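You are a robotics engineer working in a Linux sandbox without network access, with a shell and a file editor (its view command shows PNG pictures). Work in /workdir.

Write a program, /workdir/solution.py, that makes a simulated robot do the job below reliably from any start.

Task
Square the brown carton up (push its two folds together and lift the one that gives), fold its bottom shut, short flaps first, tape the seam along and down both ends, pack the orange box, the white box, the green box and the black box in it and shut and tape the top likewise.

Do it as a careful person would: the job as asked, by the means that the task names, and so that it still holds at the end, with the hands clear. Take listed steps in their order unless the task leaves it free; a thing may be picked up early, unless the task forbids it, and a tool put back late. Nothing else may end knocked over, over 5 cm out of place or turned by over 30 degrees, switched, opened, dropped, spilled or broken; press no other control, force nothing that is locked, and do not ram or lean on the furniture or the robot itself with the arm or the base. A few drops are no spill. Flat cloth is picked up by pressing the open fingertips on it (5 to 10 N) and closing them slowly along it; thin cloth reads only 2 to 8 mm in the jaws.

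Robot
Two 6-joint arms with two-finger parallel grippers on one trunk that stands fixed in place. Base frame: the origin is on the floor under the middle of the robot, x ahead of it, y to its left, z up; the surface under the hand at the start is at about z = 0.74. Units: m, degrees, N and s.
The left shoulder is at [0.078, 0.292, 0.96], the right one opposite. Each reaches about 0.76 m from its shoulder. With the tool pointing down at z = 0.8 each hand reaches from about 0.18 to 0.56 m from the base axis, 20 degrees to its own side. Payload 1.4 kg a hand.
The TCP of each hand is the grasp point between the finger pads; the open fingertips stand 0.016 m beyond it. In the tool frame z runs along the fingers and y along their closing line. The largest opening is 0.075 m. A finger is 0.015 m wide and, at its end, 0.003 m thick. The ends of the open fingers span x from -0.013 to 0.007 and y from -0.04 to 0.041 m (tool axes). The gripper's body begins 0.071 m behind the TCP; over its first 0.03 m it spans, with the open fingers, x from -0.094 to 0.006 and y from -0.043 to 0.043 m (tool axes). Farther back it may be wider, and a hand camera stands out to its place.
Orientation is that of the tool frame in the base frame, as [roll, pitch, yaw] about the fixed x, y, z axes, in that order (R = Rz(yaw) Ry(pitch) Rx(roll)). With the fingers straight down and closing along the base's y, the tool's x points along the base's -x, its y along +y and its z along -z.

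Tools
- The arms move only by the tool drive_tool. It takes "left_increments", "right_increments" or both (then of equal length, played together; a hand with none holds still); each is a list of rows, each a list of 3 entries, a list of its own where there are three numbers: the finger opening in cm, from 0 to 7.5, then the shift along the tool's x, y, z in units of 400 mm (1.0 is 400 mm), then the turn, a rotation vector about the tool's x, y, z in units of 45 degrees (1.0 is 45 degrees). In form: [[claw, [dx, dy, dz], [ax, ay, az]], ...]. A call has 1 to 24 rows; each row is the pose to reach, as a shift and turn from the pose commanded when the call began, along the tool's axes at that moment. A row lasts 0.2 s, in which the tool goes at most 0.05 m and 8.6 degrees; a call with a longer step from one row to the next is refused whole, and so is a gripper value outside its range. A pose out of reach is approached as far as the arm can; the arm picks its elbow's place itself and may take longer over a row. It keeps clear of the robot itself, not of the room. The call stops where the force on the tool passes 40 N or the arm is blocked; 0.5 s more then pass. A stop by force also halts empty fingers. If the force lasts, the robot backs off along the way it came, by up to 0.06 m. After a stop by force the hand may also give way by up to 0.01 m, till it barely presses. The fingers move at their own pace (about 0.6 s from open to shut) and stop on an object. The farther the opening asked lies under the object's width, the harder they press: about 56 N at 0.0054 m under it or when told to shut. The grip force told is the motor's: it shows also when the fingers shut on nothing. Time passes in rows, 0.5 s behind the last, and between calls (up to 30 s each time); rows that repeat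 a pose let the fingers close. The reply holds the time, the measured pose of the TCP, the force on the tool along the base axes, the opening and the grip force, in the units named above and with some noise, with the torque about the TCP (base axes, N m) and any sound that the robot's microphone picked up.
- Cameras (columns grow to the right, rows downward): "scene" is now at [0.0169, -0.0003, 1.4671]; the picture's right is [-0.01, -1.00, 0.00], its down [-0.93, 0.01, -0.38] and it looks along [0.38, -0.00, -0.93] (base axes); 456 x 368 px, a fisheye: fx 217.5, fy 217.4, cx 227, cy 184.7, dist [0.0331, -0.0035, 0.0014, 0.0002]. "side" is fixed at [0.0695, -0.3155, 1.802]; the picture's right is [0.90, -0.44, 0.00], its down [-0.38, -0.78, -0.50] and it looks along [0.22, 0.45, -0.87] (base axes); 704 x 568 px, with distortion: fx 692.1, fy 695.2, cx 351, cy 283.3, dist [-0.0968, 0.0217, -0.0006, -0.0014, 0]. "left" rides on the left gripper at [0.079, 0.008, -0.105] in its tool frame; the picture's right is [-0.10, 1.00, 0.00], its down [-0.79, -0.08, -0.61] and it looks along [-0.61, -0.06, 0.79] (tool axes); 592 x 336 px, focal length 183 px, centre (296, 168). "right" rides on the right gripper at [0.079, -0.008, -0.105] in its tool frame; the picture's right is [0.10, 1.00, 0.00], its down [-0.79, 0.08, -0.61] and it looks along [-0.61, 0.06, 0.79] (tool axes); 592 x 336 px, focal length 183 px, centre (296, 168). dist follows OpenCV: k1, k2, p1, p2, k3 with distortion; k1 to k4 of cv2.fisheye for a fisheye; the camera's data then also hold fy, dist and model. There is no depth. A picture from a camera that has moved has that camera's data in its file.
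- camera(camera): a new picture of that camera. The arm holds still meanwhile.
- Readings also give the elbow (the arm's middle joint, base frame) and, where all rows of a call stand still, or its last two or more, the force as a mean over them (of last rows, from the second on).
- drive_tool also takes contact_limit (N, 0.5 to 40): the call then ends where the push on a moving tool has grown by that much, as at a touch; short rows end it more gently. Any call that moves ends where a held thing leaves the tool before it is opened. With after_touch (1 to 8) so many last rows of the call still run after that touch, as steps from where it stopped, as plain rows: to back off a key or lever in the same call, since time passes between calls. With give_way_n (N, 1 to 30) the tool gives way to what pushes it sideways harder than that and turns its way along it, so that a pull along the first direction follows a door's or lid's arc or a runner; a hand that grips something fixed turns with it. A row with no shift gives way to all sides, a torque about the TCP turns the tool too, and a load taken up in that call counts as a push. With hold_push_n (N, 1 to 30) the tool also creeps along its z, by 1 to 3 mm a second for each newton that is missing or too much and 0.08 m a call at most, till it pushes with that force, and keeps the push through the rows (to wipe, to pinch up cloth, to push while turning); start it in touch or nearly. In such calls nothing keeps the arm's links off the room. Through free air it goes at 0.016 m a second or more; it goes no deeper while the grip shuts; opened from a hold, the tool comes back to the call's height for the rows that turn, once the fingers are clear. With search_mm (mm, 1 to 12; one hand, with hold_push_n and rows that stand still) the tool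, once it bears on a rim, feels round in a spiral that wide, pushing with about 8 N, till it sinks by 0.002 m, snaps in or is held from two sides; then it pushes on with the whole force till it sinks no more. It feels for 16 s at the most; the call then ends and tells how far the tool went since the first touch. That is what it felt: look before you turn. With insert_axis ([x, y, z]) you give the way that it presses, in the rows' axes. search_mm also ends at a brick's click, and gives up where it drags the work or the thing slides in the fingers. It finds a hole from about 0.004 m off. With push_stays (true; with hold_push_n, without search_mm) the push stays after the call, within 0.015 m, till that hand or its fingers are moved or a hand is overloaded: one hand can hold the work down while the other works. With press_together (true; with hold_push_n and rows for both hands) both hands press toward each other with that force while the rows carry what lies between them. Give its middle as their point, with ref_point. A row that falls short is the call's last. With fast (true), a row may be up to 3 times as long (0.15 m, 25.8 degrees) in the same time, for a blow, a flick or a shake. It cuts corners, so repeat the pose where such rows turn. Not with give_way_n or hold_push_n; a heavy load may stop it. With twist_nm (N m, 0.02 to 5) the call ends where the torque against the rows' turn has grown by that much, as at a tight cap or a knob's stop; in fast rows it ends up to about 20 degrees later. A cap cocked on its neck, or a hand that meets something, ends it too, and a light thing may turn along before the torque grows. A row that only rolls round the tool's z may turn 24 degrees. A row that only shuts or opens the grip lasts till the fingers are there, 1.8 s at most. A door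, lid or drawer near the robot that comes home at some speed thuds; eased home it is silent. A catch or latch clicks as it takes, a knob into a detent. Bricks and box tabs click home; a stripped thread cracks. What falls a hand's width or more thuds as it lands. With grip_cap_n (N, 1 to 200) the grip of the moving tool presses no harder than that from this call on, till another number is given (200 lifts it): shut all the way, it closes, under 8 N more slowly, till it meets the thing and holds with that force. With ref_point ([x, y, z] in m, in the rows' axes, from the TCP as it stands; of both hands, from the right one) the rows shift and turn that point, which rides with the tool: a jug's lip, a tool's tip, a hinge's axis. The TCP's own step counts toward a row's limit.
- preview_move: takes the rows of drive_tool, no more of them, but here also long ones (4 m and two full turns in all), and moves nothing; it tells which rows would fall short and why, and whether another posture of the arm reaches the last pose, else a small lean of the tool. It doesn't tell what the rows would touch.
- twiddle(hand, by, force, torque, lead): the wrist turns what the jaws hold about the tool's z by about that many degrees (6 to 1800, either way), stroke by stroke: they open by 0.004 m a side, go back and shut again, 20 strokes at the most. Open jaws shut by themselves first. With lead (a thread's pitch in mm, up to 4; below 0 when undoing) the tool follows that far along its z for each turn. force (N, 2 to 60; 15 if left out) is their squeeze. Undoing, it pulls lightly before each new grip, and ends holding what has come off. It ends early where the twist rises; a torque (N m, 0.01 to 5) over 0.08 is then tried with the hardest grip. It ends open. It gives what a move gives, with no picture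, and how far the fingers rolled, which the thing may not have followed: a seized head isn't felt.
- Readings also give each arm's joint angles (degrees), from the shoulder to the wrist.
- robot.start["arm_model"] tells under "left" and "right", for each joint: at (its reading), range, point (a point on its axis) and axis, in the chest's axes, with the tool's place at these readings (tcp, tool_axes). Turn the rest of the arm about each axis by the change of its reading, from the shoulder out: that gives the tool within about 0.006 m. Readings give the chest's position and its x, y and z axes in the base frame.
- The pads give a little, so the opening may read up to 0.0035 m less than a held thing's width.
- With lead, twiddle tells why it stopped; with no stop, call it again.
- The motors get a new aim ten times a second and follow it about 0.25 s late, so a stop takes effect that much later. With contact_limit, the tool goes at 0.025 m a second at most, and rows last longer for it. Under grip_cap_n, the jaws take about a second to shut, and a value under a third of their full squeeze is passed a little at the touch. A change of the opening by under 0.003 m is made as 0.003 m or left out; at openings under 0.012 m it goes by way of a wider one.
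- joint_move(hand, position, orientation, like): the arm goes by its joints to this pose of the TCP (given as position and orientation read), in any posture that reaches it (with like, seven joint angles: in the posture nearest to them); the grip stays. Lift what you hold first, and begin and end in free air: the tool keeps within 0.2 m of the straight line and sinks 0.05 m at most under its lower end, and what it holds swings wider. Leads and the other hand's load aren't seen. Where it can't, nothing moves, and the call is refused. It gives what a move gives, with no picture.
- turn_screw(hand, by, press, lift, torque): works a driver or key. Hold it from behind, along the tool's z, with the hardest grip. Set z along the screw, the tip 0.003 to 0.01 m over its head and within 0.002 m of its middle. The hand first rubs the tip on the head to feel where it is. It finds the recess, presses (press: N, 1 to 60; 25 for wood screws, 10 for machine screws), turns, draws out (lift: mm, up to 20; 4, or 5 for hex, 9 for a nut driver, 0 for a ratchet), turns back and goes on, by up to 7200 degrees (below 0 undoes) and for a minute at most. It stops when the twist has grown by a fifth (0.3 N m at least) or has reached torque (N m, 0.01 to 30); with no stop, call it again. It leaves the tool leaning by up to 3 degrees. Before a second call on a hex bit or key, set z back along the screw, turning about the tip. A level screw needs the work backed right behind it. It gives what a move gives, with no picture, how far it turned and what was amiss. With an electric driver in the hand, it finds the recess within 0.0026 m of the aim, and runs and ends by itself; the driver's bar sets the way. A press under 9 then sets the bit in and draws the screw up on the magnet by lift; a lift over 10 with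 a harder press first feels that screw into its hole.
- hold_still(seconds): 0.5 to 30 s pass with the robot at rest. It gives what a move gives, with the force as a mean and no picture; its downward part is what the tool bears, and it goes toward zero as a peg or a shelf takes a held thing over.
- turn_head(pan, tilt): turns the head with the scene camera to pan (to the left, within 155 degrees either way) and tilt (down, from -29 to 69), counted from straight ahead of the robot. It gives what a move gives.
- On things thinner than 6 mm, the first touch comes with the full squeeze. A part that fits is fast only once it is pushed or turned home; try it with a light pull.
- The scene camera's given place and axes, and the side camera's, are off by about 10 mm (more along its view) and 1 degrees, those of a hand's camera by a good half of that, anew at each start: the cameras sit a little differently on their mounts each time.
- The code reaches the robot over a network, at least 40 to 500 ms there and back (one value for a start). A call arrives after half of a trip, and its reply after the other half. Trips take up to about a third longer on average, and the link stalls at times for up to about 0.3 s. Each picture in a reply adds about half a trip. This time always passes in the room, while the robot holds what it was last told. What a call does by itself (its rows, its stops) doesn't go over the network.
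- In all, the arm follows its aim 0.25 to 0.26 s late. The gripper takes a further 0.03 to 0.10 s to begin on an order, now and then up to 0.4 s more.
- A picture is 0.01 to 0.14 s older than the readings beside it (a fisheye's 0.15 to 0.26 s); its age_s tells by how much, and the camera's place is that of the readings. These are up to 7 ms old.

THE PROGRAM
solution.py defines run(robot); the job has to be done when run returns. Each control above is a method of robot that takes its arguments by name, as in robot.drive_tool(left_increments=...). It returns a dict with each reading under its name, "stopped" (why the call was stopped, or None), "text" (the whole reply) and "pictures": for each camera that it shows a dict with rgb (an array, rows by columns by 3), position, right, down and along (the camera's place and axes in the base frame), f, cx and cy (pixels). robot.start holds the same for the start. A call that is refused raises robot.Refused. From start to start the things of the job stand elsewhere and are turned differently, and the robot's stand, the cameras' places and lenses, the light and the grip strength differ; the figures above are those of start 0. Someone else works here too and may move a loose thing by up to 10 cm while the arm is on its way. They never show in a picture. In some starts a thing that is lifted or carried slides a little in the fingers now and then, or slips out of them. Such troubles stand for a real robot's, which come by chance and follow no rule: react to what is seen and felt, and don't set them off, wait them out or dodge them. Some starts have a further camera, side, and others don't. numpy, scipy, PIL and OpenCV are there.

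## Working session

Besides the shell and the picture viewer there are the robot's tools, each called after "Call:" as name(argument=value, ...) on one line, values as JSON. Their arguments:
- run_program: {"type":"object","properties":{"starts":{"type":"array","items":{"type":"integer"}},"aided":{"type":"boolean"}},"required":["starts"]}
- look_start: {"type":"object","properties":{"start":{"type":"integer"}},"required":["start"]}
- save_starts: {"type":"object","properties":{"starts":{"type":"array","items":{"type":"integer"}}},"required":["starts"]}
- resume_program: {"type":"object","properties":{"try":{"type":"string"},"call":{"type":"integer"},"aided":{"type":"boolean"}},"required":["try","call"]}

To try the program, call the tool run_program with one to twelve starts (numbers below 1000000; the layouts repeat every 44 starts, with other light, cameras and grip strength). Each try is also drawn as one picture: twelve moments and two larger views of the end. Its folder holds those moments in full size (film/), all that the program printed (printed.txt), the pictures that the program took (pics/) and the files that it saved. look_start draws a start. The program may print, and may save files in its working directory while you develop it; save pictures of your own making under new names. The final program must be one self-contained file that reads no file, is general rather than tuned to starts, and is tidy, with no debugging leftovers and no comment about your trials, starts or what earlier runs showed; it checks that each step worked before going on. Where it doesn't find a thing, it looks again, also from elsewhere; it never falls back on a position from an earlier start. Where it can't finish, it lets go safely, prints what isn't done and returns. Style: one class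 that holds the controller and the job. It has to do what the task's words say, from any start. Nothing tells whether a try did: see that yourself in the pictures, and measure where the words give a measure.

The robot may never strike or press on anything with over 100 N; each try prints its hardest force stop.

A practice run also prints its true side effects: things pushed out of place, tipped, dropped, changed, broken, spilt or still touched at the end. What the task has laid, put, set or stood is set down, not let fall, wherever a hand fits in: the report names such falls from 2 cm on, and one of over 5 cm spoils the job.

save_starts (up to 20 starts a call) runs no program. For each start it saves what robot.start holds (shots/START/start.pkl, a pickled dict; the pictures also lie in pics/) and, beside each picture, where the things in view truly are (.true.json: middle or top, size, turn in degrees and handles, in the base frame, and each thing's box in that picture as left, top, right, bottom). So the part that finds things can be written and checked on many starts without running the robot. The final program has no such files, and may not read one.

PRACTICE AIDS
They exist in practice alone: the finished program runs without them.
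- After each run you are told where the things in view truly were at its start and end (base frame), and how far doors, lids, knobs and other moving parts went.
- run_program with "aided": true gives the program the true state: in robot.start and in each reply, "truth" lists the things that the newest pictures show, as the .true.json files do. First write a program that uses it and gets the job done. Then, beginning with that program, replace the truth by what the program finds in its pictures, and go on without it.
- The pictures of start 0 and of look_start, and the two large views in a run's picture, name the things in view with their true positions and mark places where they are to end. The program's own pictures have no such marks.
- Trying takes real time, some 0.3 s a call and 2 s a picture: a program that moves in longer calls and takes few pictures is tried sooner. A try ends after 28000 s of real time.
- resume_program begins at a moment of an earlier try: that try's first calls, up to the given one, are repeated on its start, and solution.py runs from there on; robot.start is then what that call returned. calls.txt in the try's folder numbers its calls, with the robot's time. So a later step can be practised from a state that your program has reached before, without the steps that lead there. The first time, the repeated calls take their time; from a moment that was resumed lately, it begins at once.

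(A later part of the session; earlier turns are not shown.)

```bash
cd /workdir; cut -c1-200 runs/020_start26/log.txt | tail -20; cut -c1-220 runs/018_start26/log.txt | head -22; cut -c1-250 runs/032_start26/log.txt | head -8; cut -c1-200 runs/030_start26/log.txt | head -12; cut -c1-200 runs/036_start26/log.txt
```

```text
24 0    tips [0.3607 0.1033 0.7387] [ 0.3606 -0.2356  0.7429] [ 0.73 -0.73 -0.68] [ 1.08 -0.06 -0.99]
  TRUE 0 left wall=2[0.362, 0.031, 0.748] right wall=2[0.363, -0.159, 0.744] back wall=178[0.363, -0.129, 0.75]
25 1    tips [0.3605 0.0946 0.7404] [ 0.3571 -0.2261  0.743 ] [-1.32  0.91  1.3 ] [ 1.92 -0.71 -1.4 ]
  TRUE 0 left wall=2[0.362, 0.031, 0.748] right wall=2[0.363, -0.159, 0.744] back wall=178[0.363, -0.129, 0.75]
26 8    tips [0.3617 0.0911 0.7411] [ 0.3573 -0.2216  0.7439] [-1.98  9.13  0.83] [ 0.69 -8.97 -0.84]
  TRUE 0 left wall=2[0.363, 0.031, 0.748] right wall=2[0.363, -0.159, 0.744] back wall=178[0.363, -0.129, 0.75]
27 8    tips [0.3617 0.0909 0.7411] [ 0.3596 -0.2206  0.7733] [-1.5   7.76 -0.31] [ 0.32 -6.96 -1.31]
  TRUE 0 left wall=2[0.363, 0.031, 0.754] right wall=2[0.365, -0.158, 0.767] back wall=178[0.365, -0.128, 0.77]
28 12    tips [0.3616 0.0897 0.7412] [ 0.36   -0.2192  0.775 ] [ 1.18 12.12  3.1 ] [  1.21 -11.97  -0.08]
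  TRUE 0 left wall=2[0.363, 0.031, 0.754] right wall=2[0.366, -0.158, 0.768] back wall=178[0.365, -0.128, 0.771]
29 16    tips [0.3616 0.0885 0.7412] [ 0.3595 -0.2187  0.7754] [ 0.97 16.12  5.21] [  1.63 -14.92   0.  ]
  TRUE 0 left wall=2[0.363, 0.031, 0.754] right wall=2[0.365, -0.159, 0.769] back wall=178[0.365, -0.128, 0.772]
30 20    tips [0.3615 0.0872 0.7416] [ 0.3587 -0.2172  0.7769] [ 0.1  20.72  3.09] [ -0.22 -19.64   0.98]
  TRUE 0 left wall=2[0.363, 0.031, 0.754] right wall=2[0.365, -0.159, 0.77] back wall=178[0.365, -0.128, 0.773]
31 25    tips [0.3622 0.0861 0.742 ] [ 0.3583 -0.2131  0.7795] [-2.22 23.8   3.6 ] [  1.63 -24.39   2.31]
  TRUE 0 left wall=18[0.363, 0.034, 0.765] right wall=18[0.365, -0.158, 0.762] back wall=162[0.364, -0.124, 0.785]
#11  l [0.3639 0.1415 0.8142] err [ 0.8 -4.6 -1.3] [-1.  -0.1  1.1] F [ 2.  -0.8 -0.8] w 0.0 41.1  
#11  r [ 0.3581 -0.2074  0.8163] err [1.2 4.7 0.8] [ 1.1 -0.1 -0.2] F [0.9 0.1 0.3] w 0.0 39.6  
#12  l [0.3611 0.1446 0.7702] err [-2.  -1.5  2.7] [-0.4  0.4  0.5] F [-0.4  0.6  0.9] w 0.0 40.3  
#12  r [ 0.3549 -0.2095  0.77  ] err [-2.   2.6  2.5] [ 0.4  0.5 -0.1] F [0.5 1.2 1.1] w 0.0 39.0  
#13  l [0.3614 0.1434 0.753 ] err [-1.7 -2.7  5.5] [-0.6  0.6  0.4] F [0.4 1.5 9.6] w 0.0 40.2  
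#13  r [ 0.3539 -0.2088  0.7535] err [-3.   3.3  6. ] [ 0.8  0.9 -0.1] F [-0.6 -2.2 13.1] w 0.0 39.4  
{'left': np.float64(0.7395693003360394), 'right': np.float64(0.7400749967720431)}
#14  l [0.362  0.1438 0.7548] err [-1.1 -2.3 -0.2] [-0.5  0.3  0.5] F [ 3.8 -0.4 -1.3] w 0.0 40.4  
#14  r [ 0.3547 -0.2092  0.7554] err [-2.2  2.9 -0.1] [ 0.8  0.8 -0.2] F [ 1.1  0.1 -0.7] w 0.0 39.5  
#15  l [0.3637 0.1291 0.757 ] err [-0.7  4.3  0.3] [ 0.8 -0.  -0.5] F [-2.6  3.1  1.7] w 0.0 41.5  
#15  r [ 0.3558 -0.1955  0.7562] err [-2.4 -4.3 -0.9] [-1.   0.3  0.5] F [ 1.3 -1.8  0.9] w 0.0 39.2  
#16 fix l [0.3634 0.1288 0.7559] err [-1.   4.   1.2] [ 0.8  0.1 -0.5] F [-1.9  3.4  5.1] w 0.0 40.6  
#16 fix r [ 0.3558 -0.1954  0.756 ] err [-2.4 -4.2 -0.4] [-1.   0.3  0.5] F [ 0.3 -2.7  1.1] w 0.0 39.2  
#17  l [0.3638 0.1273 0.7567] err [-4.2 18.  -5.2] [ 5.1  0.4 -0.7] F [-0.5  7.5  1.5] w 0.0 40.4  
#17  r [ 0.3567 -0.1943  0.7557] err [ -4.  -17.5  -6.1] [-5.2  0.1  0.9] F [-1.  -5.7  1.2] w 0.0 39.4  
#18 fix l [0.3637 0.1273 0.7564] err [-4.3 18.  -3.7] [ 5.2  0.5 -0.7] F [-2.3  8.6  3.4] w 0.0 41.1  
#18 fix r [ 0.3572 -0.1943  0.7556] err [ -3.5 -17.5  -6. ] [-5.2  0.2  0.9] F [-3.1 -7.2  0. ] w 0.0 39.0  
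#19 fix l [0.3637 0.1276 0.7561] err [-4.3 18.3 -2.5] [ 5.2  0.5 -0.7] F [-1.1  8.3  5.6] w 0.0 40.7  
#19 fix r [ 0.3574 -0.1946  0.7557] err [ -3.3 -17.8  -5.7] [-5.2  0.1  0.9] F [ 0.  -6.3  0.8] w 0.0 39.4  
  TRUE  right wall=2[0.361, -0.129, 0.744] left wall=2[0.364, 0.062, 0.748] back wall=178[0.362, -0.098, 0.75]
#20  l [0.327  0.1002 0.7568] err [-5.  20.7 -8.6] [ 5.9  0.5 -0.5] F [ 2.9 10.8  5. ] w 0.0 40.3  
#20  r [ 0.426  -0.2029  0.757 ] err [ 12.7 -17.7  -4.7] [-4.8 -4.   0.7] F [-0.1 -7.5 -0.1] w 0.0 39.7  
93 free l[0.358 0.26  0.986] F[2.3 0.  1.4] r[ 0.302 -0.242  0.966] F[0.5 0.  0.1] backB=-8 leftB=98 right wall=87 rightB=98 [0.359, 0.058, 0.851] 0.0 90
[0.3625 0.125  0.851 ] 0.0
95 pre l[0.357 0.199 0.879] F[ 1.9  0.9 -1. ] r[0.361 0.038 0.939] F[-2.3 -3.3 -0.9] backB=-8 leftB=98 right wall=87 rightB=98 [0.359, 0.058, 0.851] 0.0 90
96 (20, 6) l[0.359 0.193 0.883] F[-1.2  3.5  0. ] r[0.365 0.076 0.943] F[-2.4 -9.   3.1] backB=-8 backT=2 frontB=11 leftB=98 right wall=87 rightB=98 [0.36, 0.06, 0.851] 0.0 90
97 (45, 6) l[0.359 0.194 0.882] F[ 1.6  5.8 -0.3] r[0.361 0.074 0.925] F[ 1.7 -4.8  6.6] backB=-8 backT=4 frontB=10 leftB=98 right wall=87 rightB=98 [0.359, 0.061, 0.851] 0.0 90
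98 (90, 6) l[0.36  0.199 0.877] F[-0.2  6.2  0.5] r[0.353 0.074 0.891] F[-1.6 -8.3 20.3] backB=-8 backT=7 frontB=8 frontT=-4 leftB=98 right wall=87 rightB=98 [0.359, 0.066, 0.851] 0.0 90
100 rel l[0.363 0.243 0.922] F[-0.6 -1.4 -1. ] r[0.363 0.061 0.972] F[-0.1  0.  -1.4] backB=-8 leftB=98 right wall=87 rightB=98 [0.37, 0.049, 0.86] -2.0 94
102 pre l[0.357 0.21  0.943] F[-1.7  1.4 -0.3] r[0.359 0.051 0.878] F[-1.3 -1.6  1.2] backB=-8 leftB=98 right wall=88 rightB=98 [0.373, 0.045, 0.853] -1.0 91
67 pre l[0.335 0.103 0.921] F[-0.2  0.1  1. ] r[ 0.335 -0.011  0.917] F[ 0.3 -0.5  2.4] backB=-8 leftB=71 right wall=90 rightB=77 [0.291, 0.048, 0.851] -91.0 90
68 (120, 2.5) l[0.333 0.099 0.871] F[-1.1  0.2  2.1] r[ 0.335 -0.005  0.867] F[-1.2  0.7  1.9] backB=-8 leftB=121 right wall=90 rightB=133 [0.291, 0.048, 0.851] -91.0 90
69 (135, 3) l[0.334 0.108 0.859] F[-1.5 -0.6  2. ] r[ 0.335 -0.014  0.856] F[-1.6 -0.7  0.8] backB=-8 leftB=138 right wall=90 rightB=149 [0.291, 0.048, 0.851] -91.0 90
70 (150, 3.5) l[0.334 0.119 0.85 ] F[-1.1 -2.1  0.6] r[ 0.334 -0.02   0.85 ] F[-1.1  1.9  4.1] backB=-8 leftB=154 right wall=90 rightB=156 [0.291, 0.048, 0.852] -91.0 90
71 (165, 4) l[0.334 0.126 0.846] F[ 0.1 -5.1  3.8] r[ 0.335 -0.025  0.846] F[-1.3  4.6  6.8] backB=-8 leftB=161 right wall=90 rightB=161 [0.291, 0.048, 0.851] -91.0 90
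73 rel l[0.338 0.104 0.918] F[-0.4 -0.2 -1.2] r[ 0.339 -0.008  0.915] F[-0.3  0.6 -1.4] backB=-8 leftB=91 right wall=90 rightB=93 [0.291, 0.046, 0.851] -91.0 90
74 in l[0.333 0.123 0.846] F[-1.8 -5.   6. ] r[ 0.334 -0.027  0.846] F[-1.4  4.5  5.2] backB=-8 leftB=160 right wall=90 rightB=161 [0.291, 0.046, 0.851] -91.0 90
76 ('rel', 10) l[0.338 0.104 0.918] F[ 0.6 -0.4 -2. ] r[ 0.339 -0.008  0.915] F[ 0.6  0.3 -1.7] backB=-8 leftB=97 right wall=89 rightB=98 [0.291, 0.046, 0.851] -91.0 90
77 in l[0.334 0.124 0.847] F[-2.2 -5.   6.2] r[ 0.334 -0.028  0.845] F[-1.9  3.6  5.3] backB=-8 leftB=161 right wall=89 rightB=162 [0.291, 0.046, 0.851] -91.0 90
79 ('rel', 30) l[0.338 0.104 0.918] F[ 0.  -0.9 -2.1] r[ 0.338 -0.008  0.915] F[ 1.   1.  -1.7] backB=-8 leftB=98 right wall=89 rightB=98 [0.291, 0.045, 0.851] -92.0 90
80 wait l[0.338 0.104 0.919] F[ 0.3 -0.5 -1.1] r[ 0.339 -0.008  0.916] F[ 0.1  0.5 -1. ] backB=-8 leftB=98 right wall=89 rightB=98 [0.291, 0.045, 0.851] -92.0 90
82 end l[0.339 0.122 0.997] F[-1.8  0.1 -1.6] r[ 0.341 -0.028  0.993] F[-1.   0.1 -1.8] backB=-8 leftB=98 right wall=89 rightB=98 [0.291, 0.045, 0.851] -92.0 90
[0.3625 0.125  0.851 ] 0
!! joint limit left -0.9 [-17.  24.  91.  89.  29. -39.]
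#98 pre l[0.362 0.204 0.945] F[ 1.8  1.5 -0.9] r[0.363 0.046 0.945] F[-1.7 -1.1 -0.1] backB=-8 leftB=98 right wall=87 rightB=98 [0.359, 0.058, 0.851] 0.0 90
#99 (5, 2) l[0.36  0.194 0.945] F[ 2.2  4.  -0.5] r[0.36  0.056 0.942] F[-2.6 -3.6  0.9] backB=-3 frontB=3 leftB=98 right wall=87 rightB=98 [0.359, 0.057, 0.851] 0.0 89
#100 (20, 6) l[0.361 0.18  0.945] F[1.5 6.1 1.4] r[0.363 0.07  0.944] F[-1.4 -6.8  0.8] backB=17 frontB=16 leftB=98 right wall=87 rightB=98 [0.359, 0.058, 0.851] 0.0 90
#101 (30, 6) l[0.358 0.172 0.942] F[0.4 6.  3.7] r[0.363 0.079 0.943] F[-3.1 -7.1  3.6] backB=26 frontB=26 leftB=98 right wall=87 rightB=98 [0.359, 0.058, 0.851] 0.0 90
#102 (45, 5) l[0.358 0.162 0.936] F[2.6 5.5 4.8] r[0.364 0.09  0.936] F[-1.7 -4.5  4.9] backB=40 frontB=42 leftB=98 right wall=87 rightB=98 [0.359, 0.058, 0.851] 0.0 90
#103 (75, 5) l[0.359 0.148 0.915] F[-0.7  1.9  4. ] r[0.364 0.104 0.913] F[-0.7 -2.5  5.7] backB=71 frontB=74 leftB=98 right wall=87 rightB=98 [0.359, 0.058, 0.851] 0.0 90
#104 (90, 6) l[0.359 0.145 0.902] F[0.5 0.2 6.6] r[0.364 0.106 0.9  ] F[1.2 0.3 5.4] backB=86 frontB=91 leftB=98 right wall=87 rightB=98 [0.359, 0.058, 0.851] 0.0 90
#107 rel l[0.362 0.174 0.939] F[-2.2 -1.4 -0.9] r[0.363 0.075 0.933] F[ 3.5  2.4 -0.4] backB=52 frontB=53 leftB=98 rightB=98 [0.359, 0.058, 0.851] 0.0 90
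#109 end l[0.367 0.192 0.996] F[ 0.2 -0.7 -0.3] r[0.369 0.061 0.998] F[-0.6  0.1 -0.7] backB=52 frontB=53 leftB=98 right wall=87 rightB=98 [0.359, 0.058, 0.851] 0.0 90
== MARK creased call 109 t=273
```

```bash
cd /workdir; ls; ls src dev; wc -l src/*
```

```text
__pycache__
dev
pics
runs
shots
solution.py
src
start0
v
dev:
base.py
cam.py
col.py
dry.py
fith.py
fith2.py
fitk.py
kin.py
last.sh
lay.py
lib0.py
lib1.py
mk.sh
mk2.sh
mont.py
off.py
tr.py
wrap.py

src:
a_geo.py
b_core.py
c_calib.py
z_end.py
  320 src/a_geo.py
  183 src/b_core.py
   75 src/c_calib.py
    3 src/z_end.py
  581 total
```

```bash
cd /workdir; cat src/a_geo.py
```

```text
"""Makes up a flat carton, tapes its bottom, packs four boxes and shuts and tapes its top.

Lengths are in metres and angles in degrees. A pose is a pair (position, rotation matrix) in the
base frame. A solid is the array of corners of a convex body.
"""
import itertools

import cv2
import numpy as np
from scipy.ndimage import gaussian_filter1d
from scipy.spatial.transform import Rotation

LEFT, RIGHT = HANDS = ('left', 'right')
SIDE = {LEFT: 1, RIGHT: -1}
X, Y, Z = np.eye(3)
DOWN = np.diag([-1.0, 1.0, -1.0])
TABLE = 0.74

# The arms: joint ranges, link lengths, and how far each joint yields (degrees per N m).
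RANGES = np.array([[-148, 173], [-88, 118], [2, 175], [-88, 88], [2, 178], [-118, 118]], float)
SHOULDER, UPPER_ARM, WRIST = 0.02, 0.264, 0.0741
FOREARM = np.array([-0.06, 0, 0.245])
TOOL = np.array([0.044, 0, 0.1663])
YIELD = np.array([0.17, 0.17, 0.17, 5.05, 5.05, 5.05])
TIP = np.array([-0.002, 0, 0.016])
OPEN = 7.5

# The carton's inside, the half heights of its walls, its flaps and its card; the boxes.
LENGTH, WIDTH, FLAP, CARD = 0.19, 0.13, 0.065, 0.004
HINGES = (0.0465, 0.042, 0.0465, 0.042)
BOX = np.array([0.072, 0.048, 0.034])

# For each colour: the range of log(r/g), of log(g/b) and of the brightest channel, and the mix of
# channels that sets it off best from the bench.
COLOURS = {
    'brown': ((0.06, 0.36), (0.13, 0.55), (45, 255), (1, 0, -1)),
    'orange': ((0.38, 1.2), (0.25, 1.6), (80, 255), (1, 0, -1)),
    'green': ((-2.0, -0.25), (0.15, 1.0), (40, 255), (0, 1, -1)),
    'white': ((-0.1, 0.1), (-0.12, 0.12), (175, 255), (1, 0, 0)),
    'black': ((-0.2, 0.15), (-0.25, 0.15), (0, 105), (0, 0, -1)),
    'red': ((0.6, 3.0), (-0.3, 0.25), (70, 255), (1, -0.5, -0.5)),
}


class Failure(RuntimeError):
    """A step of the job that could not be done."""


def vec(*values):
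    return np.array(values, float)


def unit(v):
    return v / np.linalg.norm(v)


def rot(axis, degrees):
    x, y, z = axis
    cross = np.array([[0, -z, y], [z, 0, -x], [-y, x, 0]])
    angle = np.radians(degrees)
    return np.eye(3) + np.sin(angle) * cross + (1 - np.cos(angle)) * cross @ cross


def turned(rotation_vector):
    return Rotation.from_rotvec(rotation_vector, degrees=True).as_matrix()


def turn_between(start, end):
    """The rotation vector from one orientation to another, in the axes of the first."""
    return Rotation.from_matrix(start.T @ end).as_rotvec(degrees=True)


def bearing(v):
    return np.degrees(np.arctan2(v[1], v[0]))


def wrap(angle, period):
    return (angle + period / 2) % period - period / 2


def facing(hand, lean=0, tilt=0, yaw=0, roll=0):
    """Fingers down, rolled, leant with the tips inward, tilted with the tips ahead, then yawed."""
    side = SIDE[hand]
    return rot(Z, yaw) @ rot(Y, -tilt) @ rot(X, -side * lean) @ rot(Z, side * roll) @ DOWN


def tip_at(point, axes):
    """The pose that has the fingertips at a point."""
    return point - axes @ TIP, axes


def arm_base(hand):
    return vec(0.06, 0.3 * SIDE[hand], 0.96)


def links(hand, q):
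    """The shoulder, elbow, two wrist points and TCP at some joint angles, and the tool's axes."""
    side = SIDE[hand]
    steps = ((rot(Z, -side * q[0]), SHOULDER * X), (rot(Y, q[1]), UPPER_ARM * Z), (rot(Y, q[2]), FOREARM),
             (rot(Y, q[3]), WRIST * Z), (rot(X, side * (90 - q[4])) @ rot(Z, -side * q[5]), TOOL))
    points, axes = [arm_base(hand)], np.eye(3)
    for joint, link in steps:
        axes = axes @ joint
        points.append(points[-1] + axes @ link)
    return points[1:], axes


def forward(hand, q):
    points, axes = links(hand, q)
    return points[-1], axes


def inverse(hand, position, axes):
    """The joint angles for a pose, and the reach (in mm) that the arm has left there."""
    side = SIDE[hand]
    wrist = position - axes @ TOOL - arm_base(hand)
    heading = bearing(wrist)
    local = rot(Z, -heading) @ axes
    pitch = (np.arctan2(local[0, 2], local[2, 2]) + 0.4 * np.pi) % (2 * np.pi) - 0.4 * np.pi
    out = np.hypot(*wrist[:2]) - SHOULDER - WRIST * np.sin(pitch)
    up = wrist[2] - WRIST * np.cos(pitch)
    forearm, span = np.linalg.norm(FOREARM), np.hypot(out, up)
    bend = np.arccos(np.clip((span ** 2 - UPPER_ARM ** 2 - forearm ** 2) / (2 * UPPER_ARM * forearm), -1, 1))
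    shoulder = np.arctan2(out, up) - np.arctan2(forearm * np.sin(bend), UPPER_ARM + forearm * np.cos(bend))
    elbow = bend + np.arctan2(-FOREARM[0], FOREARM[2])
    q = np.degrees([0, shoulder, elbow, pitch - shoulder - elbow,
                    np.pi / 2 + side * np.arcsin(np.clip(local[1, 2], -1, 1)),
                    -side * np.arctan2(local[1, 0], local[1, 1])])
    q[0] = -side * heading
    return q, (UPPER_ARM + forearm - span) * 1000


def arm_with_errors(hand, q, errors):
    """The tool's pose on an arm whose joints' zeros (six errors), place (three) and plumb (two) are off."""
    position, axes = forward(hand, q + errors[:6])
    plumb = rot(X, errors[9]) @ rot(Y, errors[10])
    return arm_base(hand) + plumb @ (position - arm_base(hand)) + errors[6:9], plumb @ axes


def block(low, high):
    return np.array(list(itertools.product(*zip(low, high))), float)


def placed(solid, position, axes):
    return solid @ axes.T + position


def hand_solids(opening):
    """Fingers, body, wrist and camera in the tool frame, at an opening in metres."""
    finger = vec((0.006, 0, 0.016), (-0.009, 0, 0.016), (0.006, 0.003, 0.016), (-0.009, 0.003, 0.016),
                 (0.006, 0, -0.065), (0.006, 0.024, -0.055), (-0.094, 0, -0.047), (-0.094, 0, -0.065),
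                 (-0.094, 0.012, -0.055), (-0.05, 0.036, -0.06), (-0.02, 0.036, -0.06)) + opening / 2 * Y
    return [finger, finger * (1, -1, 1), block((-0.094, -0.05, -0.09), (0.006, 0.05, -0.064)),
            block((-0.078, -0.034, -0.2), (-0.01, 0.034, -0.09)), block((0.058, -0.028, -0.13), (0.1, 0.028, -0.088))]


def carton_solids(centre, axes, fold=90, upper=(0, 0, 0, 0), lower=(0, 0, 0, 0)):
    """The carton's four walls, each followed by its flaps toward +z and -z, folded in by the given angles.

    In the carton's frame x runs along the long walls and z along the tube. The walls face -y, +x, +y and -x.
    """
    across = rot(Z, fold) @ X
    corner = -(LENGTH * X + WIDTH * across) / 2
    solids = []
    for i, along in enumerate((X, across, -X, -across)):
        span, out = (LENGTH, WIDTH)[i % 2], np.cross(along, Z)
        wall = block((-CARD / 2, 0, -HINGES[i]), (span + CARD / 2, CARD, HINGES[i]))
        flap = block((CARD / 2, -CARD / 2, 0), (span - CARD / 2, CARD / 2, FLAP + i % 2 * CARD / 2))
        solids.append(placed(wall, corner, np.c_[along, out, Z]))
        for end, angle in ((1, upper[i]), (-1, lower[i])):
            flap_axes = rot(along, -end * angle) @ np.c_[along, out, end * Z]
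            solids.append(placed(flap, corner + out * CARD / 2 + end * HINGES[i] * Z, flap_axes))
        corner = corner + span * along
    return [placed(solid, centre, axes) for solid in solids]


def flat_solids(x, y, yaw):
    return carton_solids(vec(x, y, TABLE + 0.0062), rot(Z, yaw) @ np.c_[-Y, Z, -X], fold=2)


def box_solid(centre, yaw):
    return placed(block(-BOX / 2, BOX / 2), centre, rot(Z, yaw))


def project(view, points):
    """Where points of the base frame lie in a picture."""
    local = (points - view['position']) @ view['axes']
    if view.get('model') == 'fisheye':
        radius = np.hypot(local[..., 0], local[..., 1]) + 1e-9
        angle = np.arctan2(radius, local[..., 2])
        scale = angle * np.polyval([*view['dist'][::-1], 1], angle ** 2) / radius
    else:
        scale = 1 / np.maximum(local[..., 2], 0.004)
    return local[..., :2] * scale[..., None] * (view['f'], view.get('fy', view['f'])) + (view['cx'], view['cy'])


def sample(image, pixels):
    pixels = pixels.astype(np.float32)
    return cv2.remap(image, pixels[..., 0], pixels[..., 1], cv2.INTER_LINEAR)


def is_colour(rgb, colour):
    logs = np.log(rgb + 3.0)
    values = (logs[..., 0] - logs[..., 1], logs[..., 1] - logs[..., 2], rgb.max(-1))
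    return np.all([(low <= value) & (value <= high) for value, (low, high) in zip(values, COLOURS[colour])], axis=0)


def shadow(view, solids):
    """The mask of the pixels that solids cover."""
    mask = np.zeros(view['rgb'].shape[:2], np.uint8)
    for solid in solids:
        if ((solid - view['position']) @ view['axes'][:, 2]).max() > 0.01:
            hull = cv2.convexHull(np.rint(project(view, solid) * 16).astype(np.int32))
            cv2.fillConvexPoly(mask, hull, 255, shift=4)
    return mask


def outline(view, solids, spacing=4):
    """Points on the unhidden silhouette of solids, as weights on their corners, and the outward normals."""
    corners = np.concatenate(solids)
    weights, tangents, first = [], [], 0
    for solid in solids:
        pixels = project(view, solid).astype(np.float32)
        hull = cv2.convexHull(pixels, returnPoints=False).ravel()
        for i, j in zip(hull, np.roll(hull, -1)):
            count = int(min(np.linalg.norm(pixels[j] - pixels[i]) / spacing, 40))
            for share in (np.arange(count) + 1) / (count + 1):
                weights.append(np.zeros(len(corners)))
                weights[-1][[first + i, first + j]] = 1 - share, share
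                tangents.append(solid[j] - solid[i])
        first += len(solid)
    weights, tangents = np.reshape(weights, (-1, len(corners))), np.reshape(tangents, (-1, 3))
    pixels = project(view, weights @ corners)
    normals = (project(view, weights @ corners + 0.01 * tangents) - pixels)[:, ::-1] * (1, -1)
    normals /= np.linalg.norm(normals, axis=1, keepdims=True)
    if not len(pixels):
        return weights, normals
    probes = pixels[:, None] + normals[:, None] * vec(-3, 2, 4)[:, None]
    keep = (sample(shadow(view, solids), probes)[:, 1:] < 128).all(1) & sample(view['clear'], probes).all(1)
    return weights[keep], normals[keep]


def find_edges(view, pixels, normals, colour, reach):
    """How far along each normal a region of some colour ends; NaN where it doesn't within reach."""
    steps = np.arange(-reach - 4, reach + 4.1, 0.5)
    probes = pixels[:, None] + normals[:, None] * steps[:, None]
    strips = sample(view['rgb'], probes)
    fall = -gaussian_filter1d(strips @ COLOURS[colour][3], 1.6, axis=1, order=1)
    inside = is_colour(strips, colour)
    clear = sample(view['clear'], probes) > 0
    ends = (np.roll(inside, 4, 1) | np.roll(inside, 7, 1)) & ~np.roll(inside, -7, 1) & np.roll(clear, -4, 1)
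    peaks = (fall >= np.roll(fall, 1, 1)) & (fall >= np.roll(fall, -1, 1)) & (fall > 2.5) & (np.abs(steps) <= reach)
    score = fall * (ends & peaks) / (1 + (steps / reach) ** 2)
    rows, best = np.arange(len(pixels)), score.argmax(1)
    before, at, after = (fall[rows, best + k] for k in (-1, 0, 1))
    offsets = steps[best] + 0.25 * (after - before) / np.maximum(2 * at - before - after, 1e-6)
    return np.where(score[rows, best] > 0, offsets, np.nan)


def fit_outline(build, start, spread, colour, reaches, extra=lambda x: ()):
    """Fits the parameters of build(x) -> (solids, views) so that the silhouettes lie on the pictures' edges.

    Spread is how far each parameter may be off its start; extra(x) gives further, weighted residuals.
    Returns the parameters and, for each view, its number of silhouette points and of those on an edge.
    """
    start, spread = np.asarray(start, float), np.asarray(spread, float)
    change = np.zeros(len(start))
    for reach in reaches:
        solids, views = build(start + change * spread)
        marks, counts = [], []
        for view in views:
            weights, normals = outline(view, solids)
            pixels = project(view, weights @ np.concatenate(solids))
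            offsets = find_edges(view, pixels, normals, colour, reach) if len(pixels) else np.zeros(0)
            found = ~np.isnan(offsets)
            marks.append((weights[found], normals[found], (pixels + normals * offsets[:, None])[found]))
            counts.append((len(offsets), np.sum(np.abs(offsets[found]) < 1.2)))

        def misses(change):
            x = start + change * spread
            solids, views = build(x)
            corners = np.concatenate(solids)
            return np.concatenate([np.sum((project(view, weights @ corners) - edges) * normals, axis=1)
                                   for view, (weights, normals, edges) in zip(views, marks)] + [extra(x)])

        miss = misses(change)
        slopes = np.array([(misses(change + 0.01 * e) - miss) / 0.01 for e in np.eye(len(start))]).T
        step, edge_count = np.zeros(len(start)), sum(len(mark[0]) for mark in marks)
        for tolerance in np.geomspace(reach, max(0.5, reach / 8), 5):
            trust = 0.5 / (1 + ((miss + slopes @ step) / tolerance) ** 2)
            trust[edge_count:] = 1
            step = -np.linalg.solve(slopes.T * trust @ slopes + np.eye(len(start)), slopes.T * trust @ miss + change)
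        change += step
    return start + change * spread, np.array(counts)


def top_view(view, height, cell=0.003):
    """A picture redrawn on a level plane: its pixels, which of them are unhidden, and their places."""
    xs, ys = np.meshgrid(np.arange(0.05, 0.85, cell), np.arange(-0.65, 0.65, cell), indexing='ij')
    places = np.dstack([xs, ys, np.full_like(xs, height)])
    pixels = project(view, places)
    return sample(view['rgb'], pixels), sample(view['clear'], pixels) > 0, places


def best_rectangle(votes, places, size, yaws):
    """The (x, y, yaw) of the rectangle with the most votes inside and the fewest around, and its score."""
    cell = places[1, 0, 0] - places[0, 0, 0]
    half = int(np.hypot(*size) / 2 / cell) + 6
    grid = np.dstack([*np.mgrid[-half:half + 1, -half:half + 1], np.zeros((2 * half + 1,) * 2)]) * cell
    found = []
    for yaw in yaws:
        beyond = (np.abs(grid @ rot(Z, yaw))[..., :2] - np.divide(size, 2)).max(-1)
        kernel = (beyond < 0) - 0.7 * ((beyond > cell) & (beyond < 4 * cell))
        scores = cv2.filter2D(votes.astype(np.float32), -1, kernel / np.sum(beyond < 0), borderType=cv2.BORDER_CONSTANT)
        best = np.unravel_index(scores.argmax(), scores.shape)
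        found.append((scores[best], *places[best][:2], yaw))
    score, *pose = max(found)
    return vec(*pose), score
```

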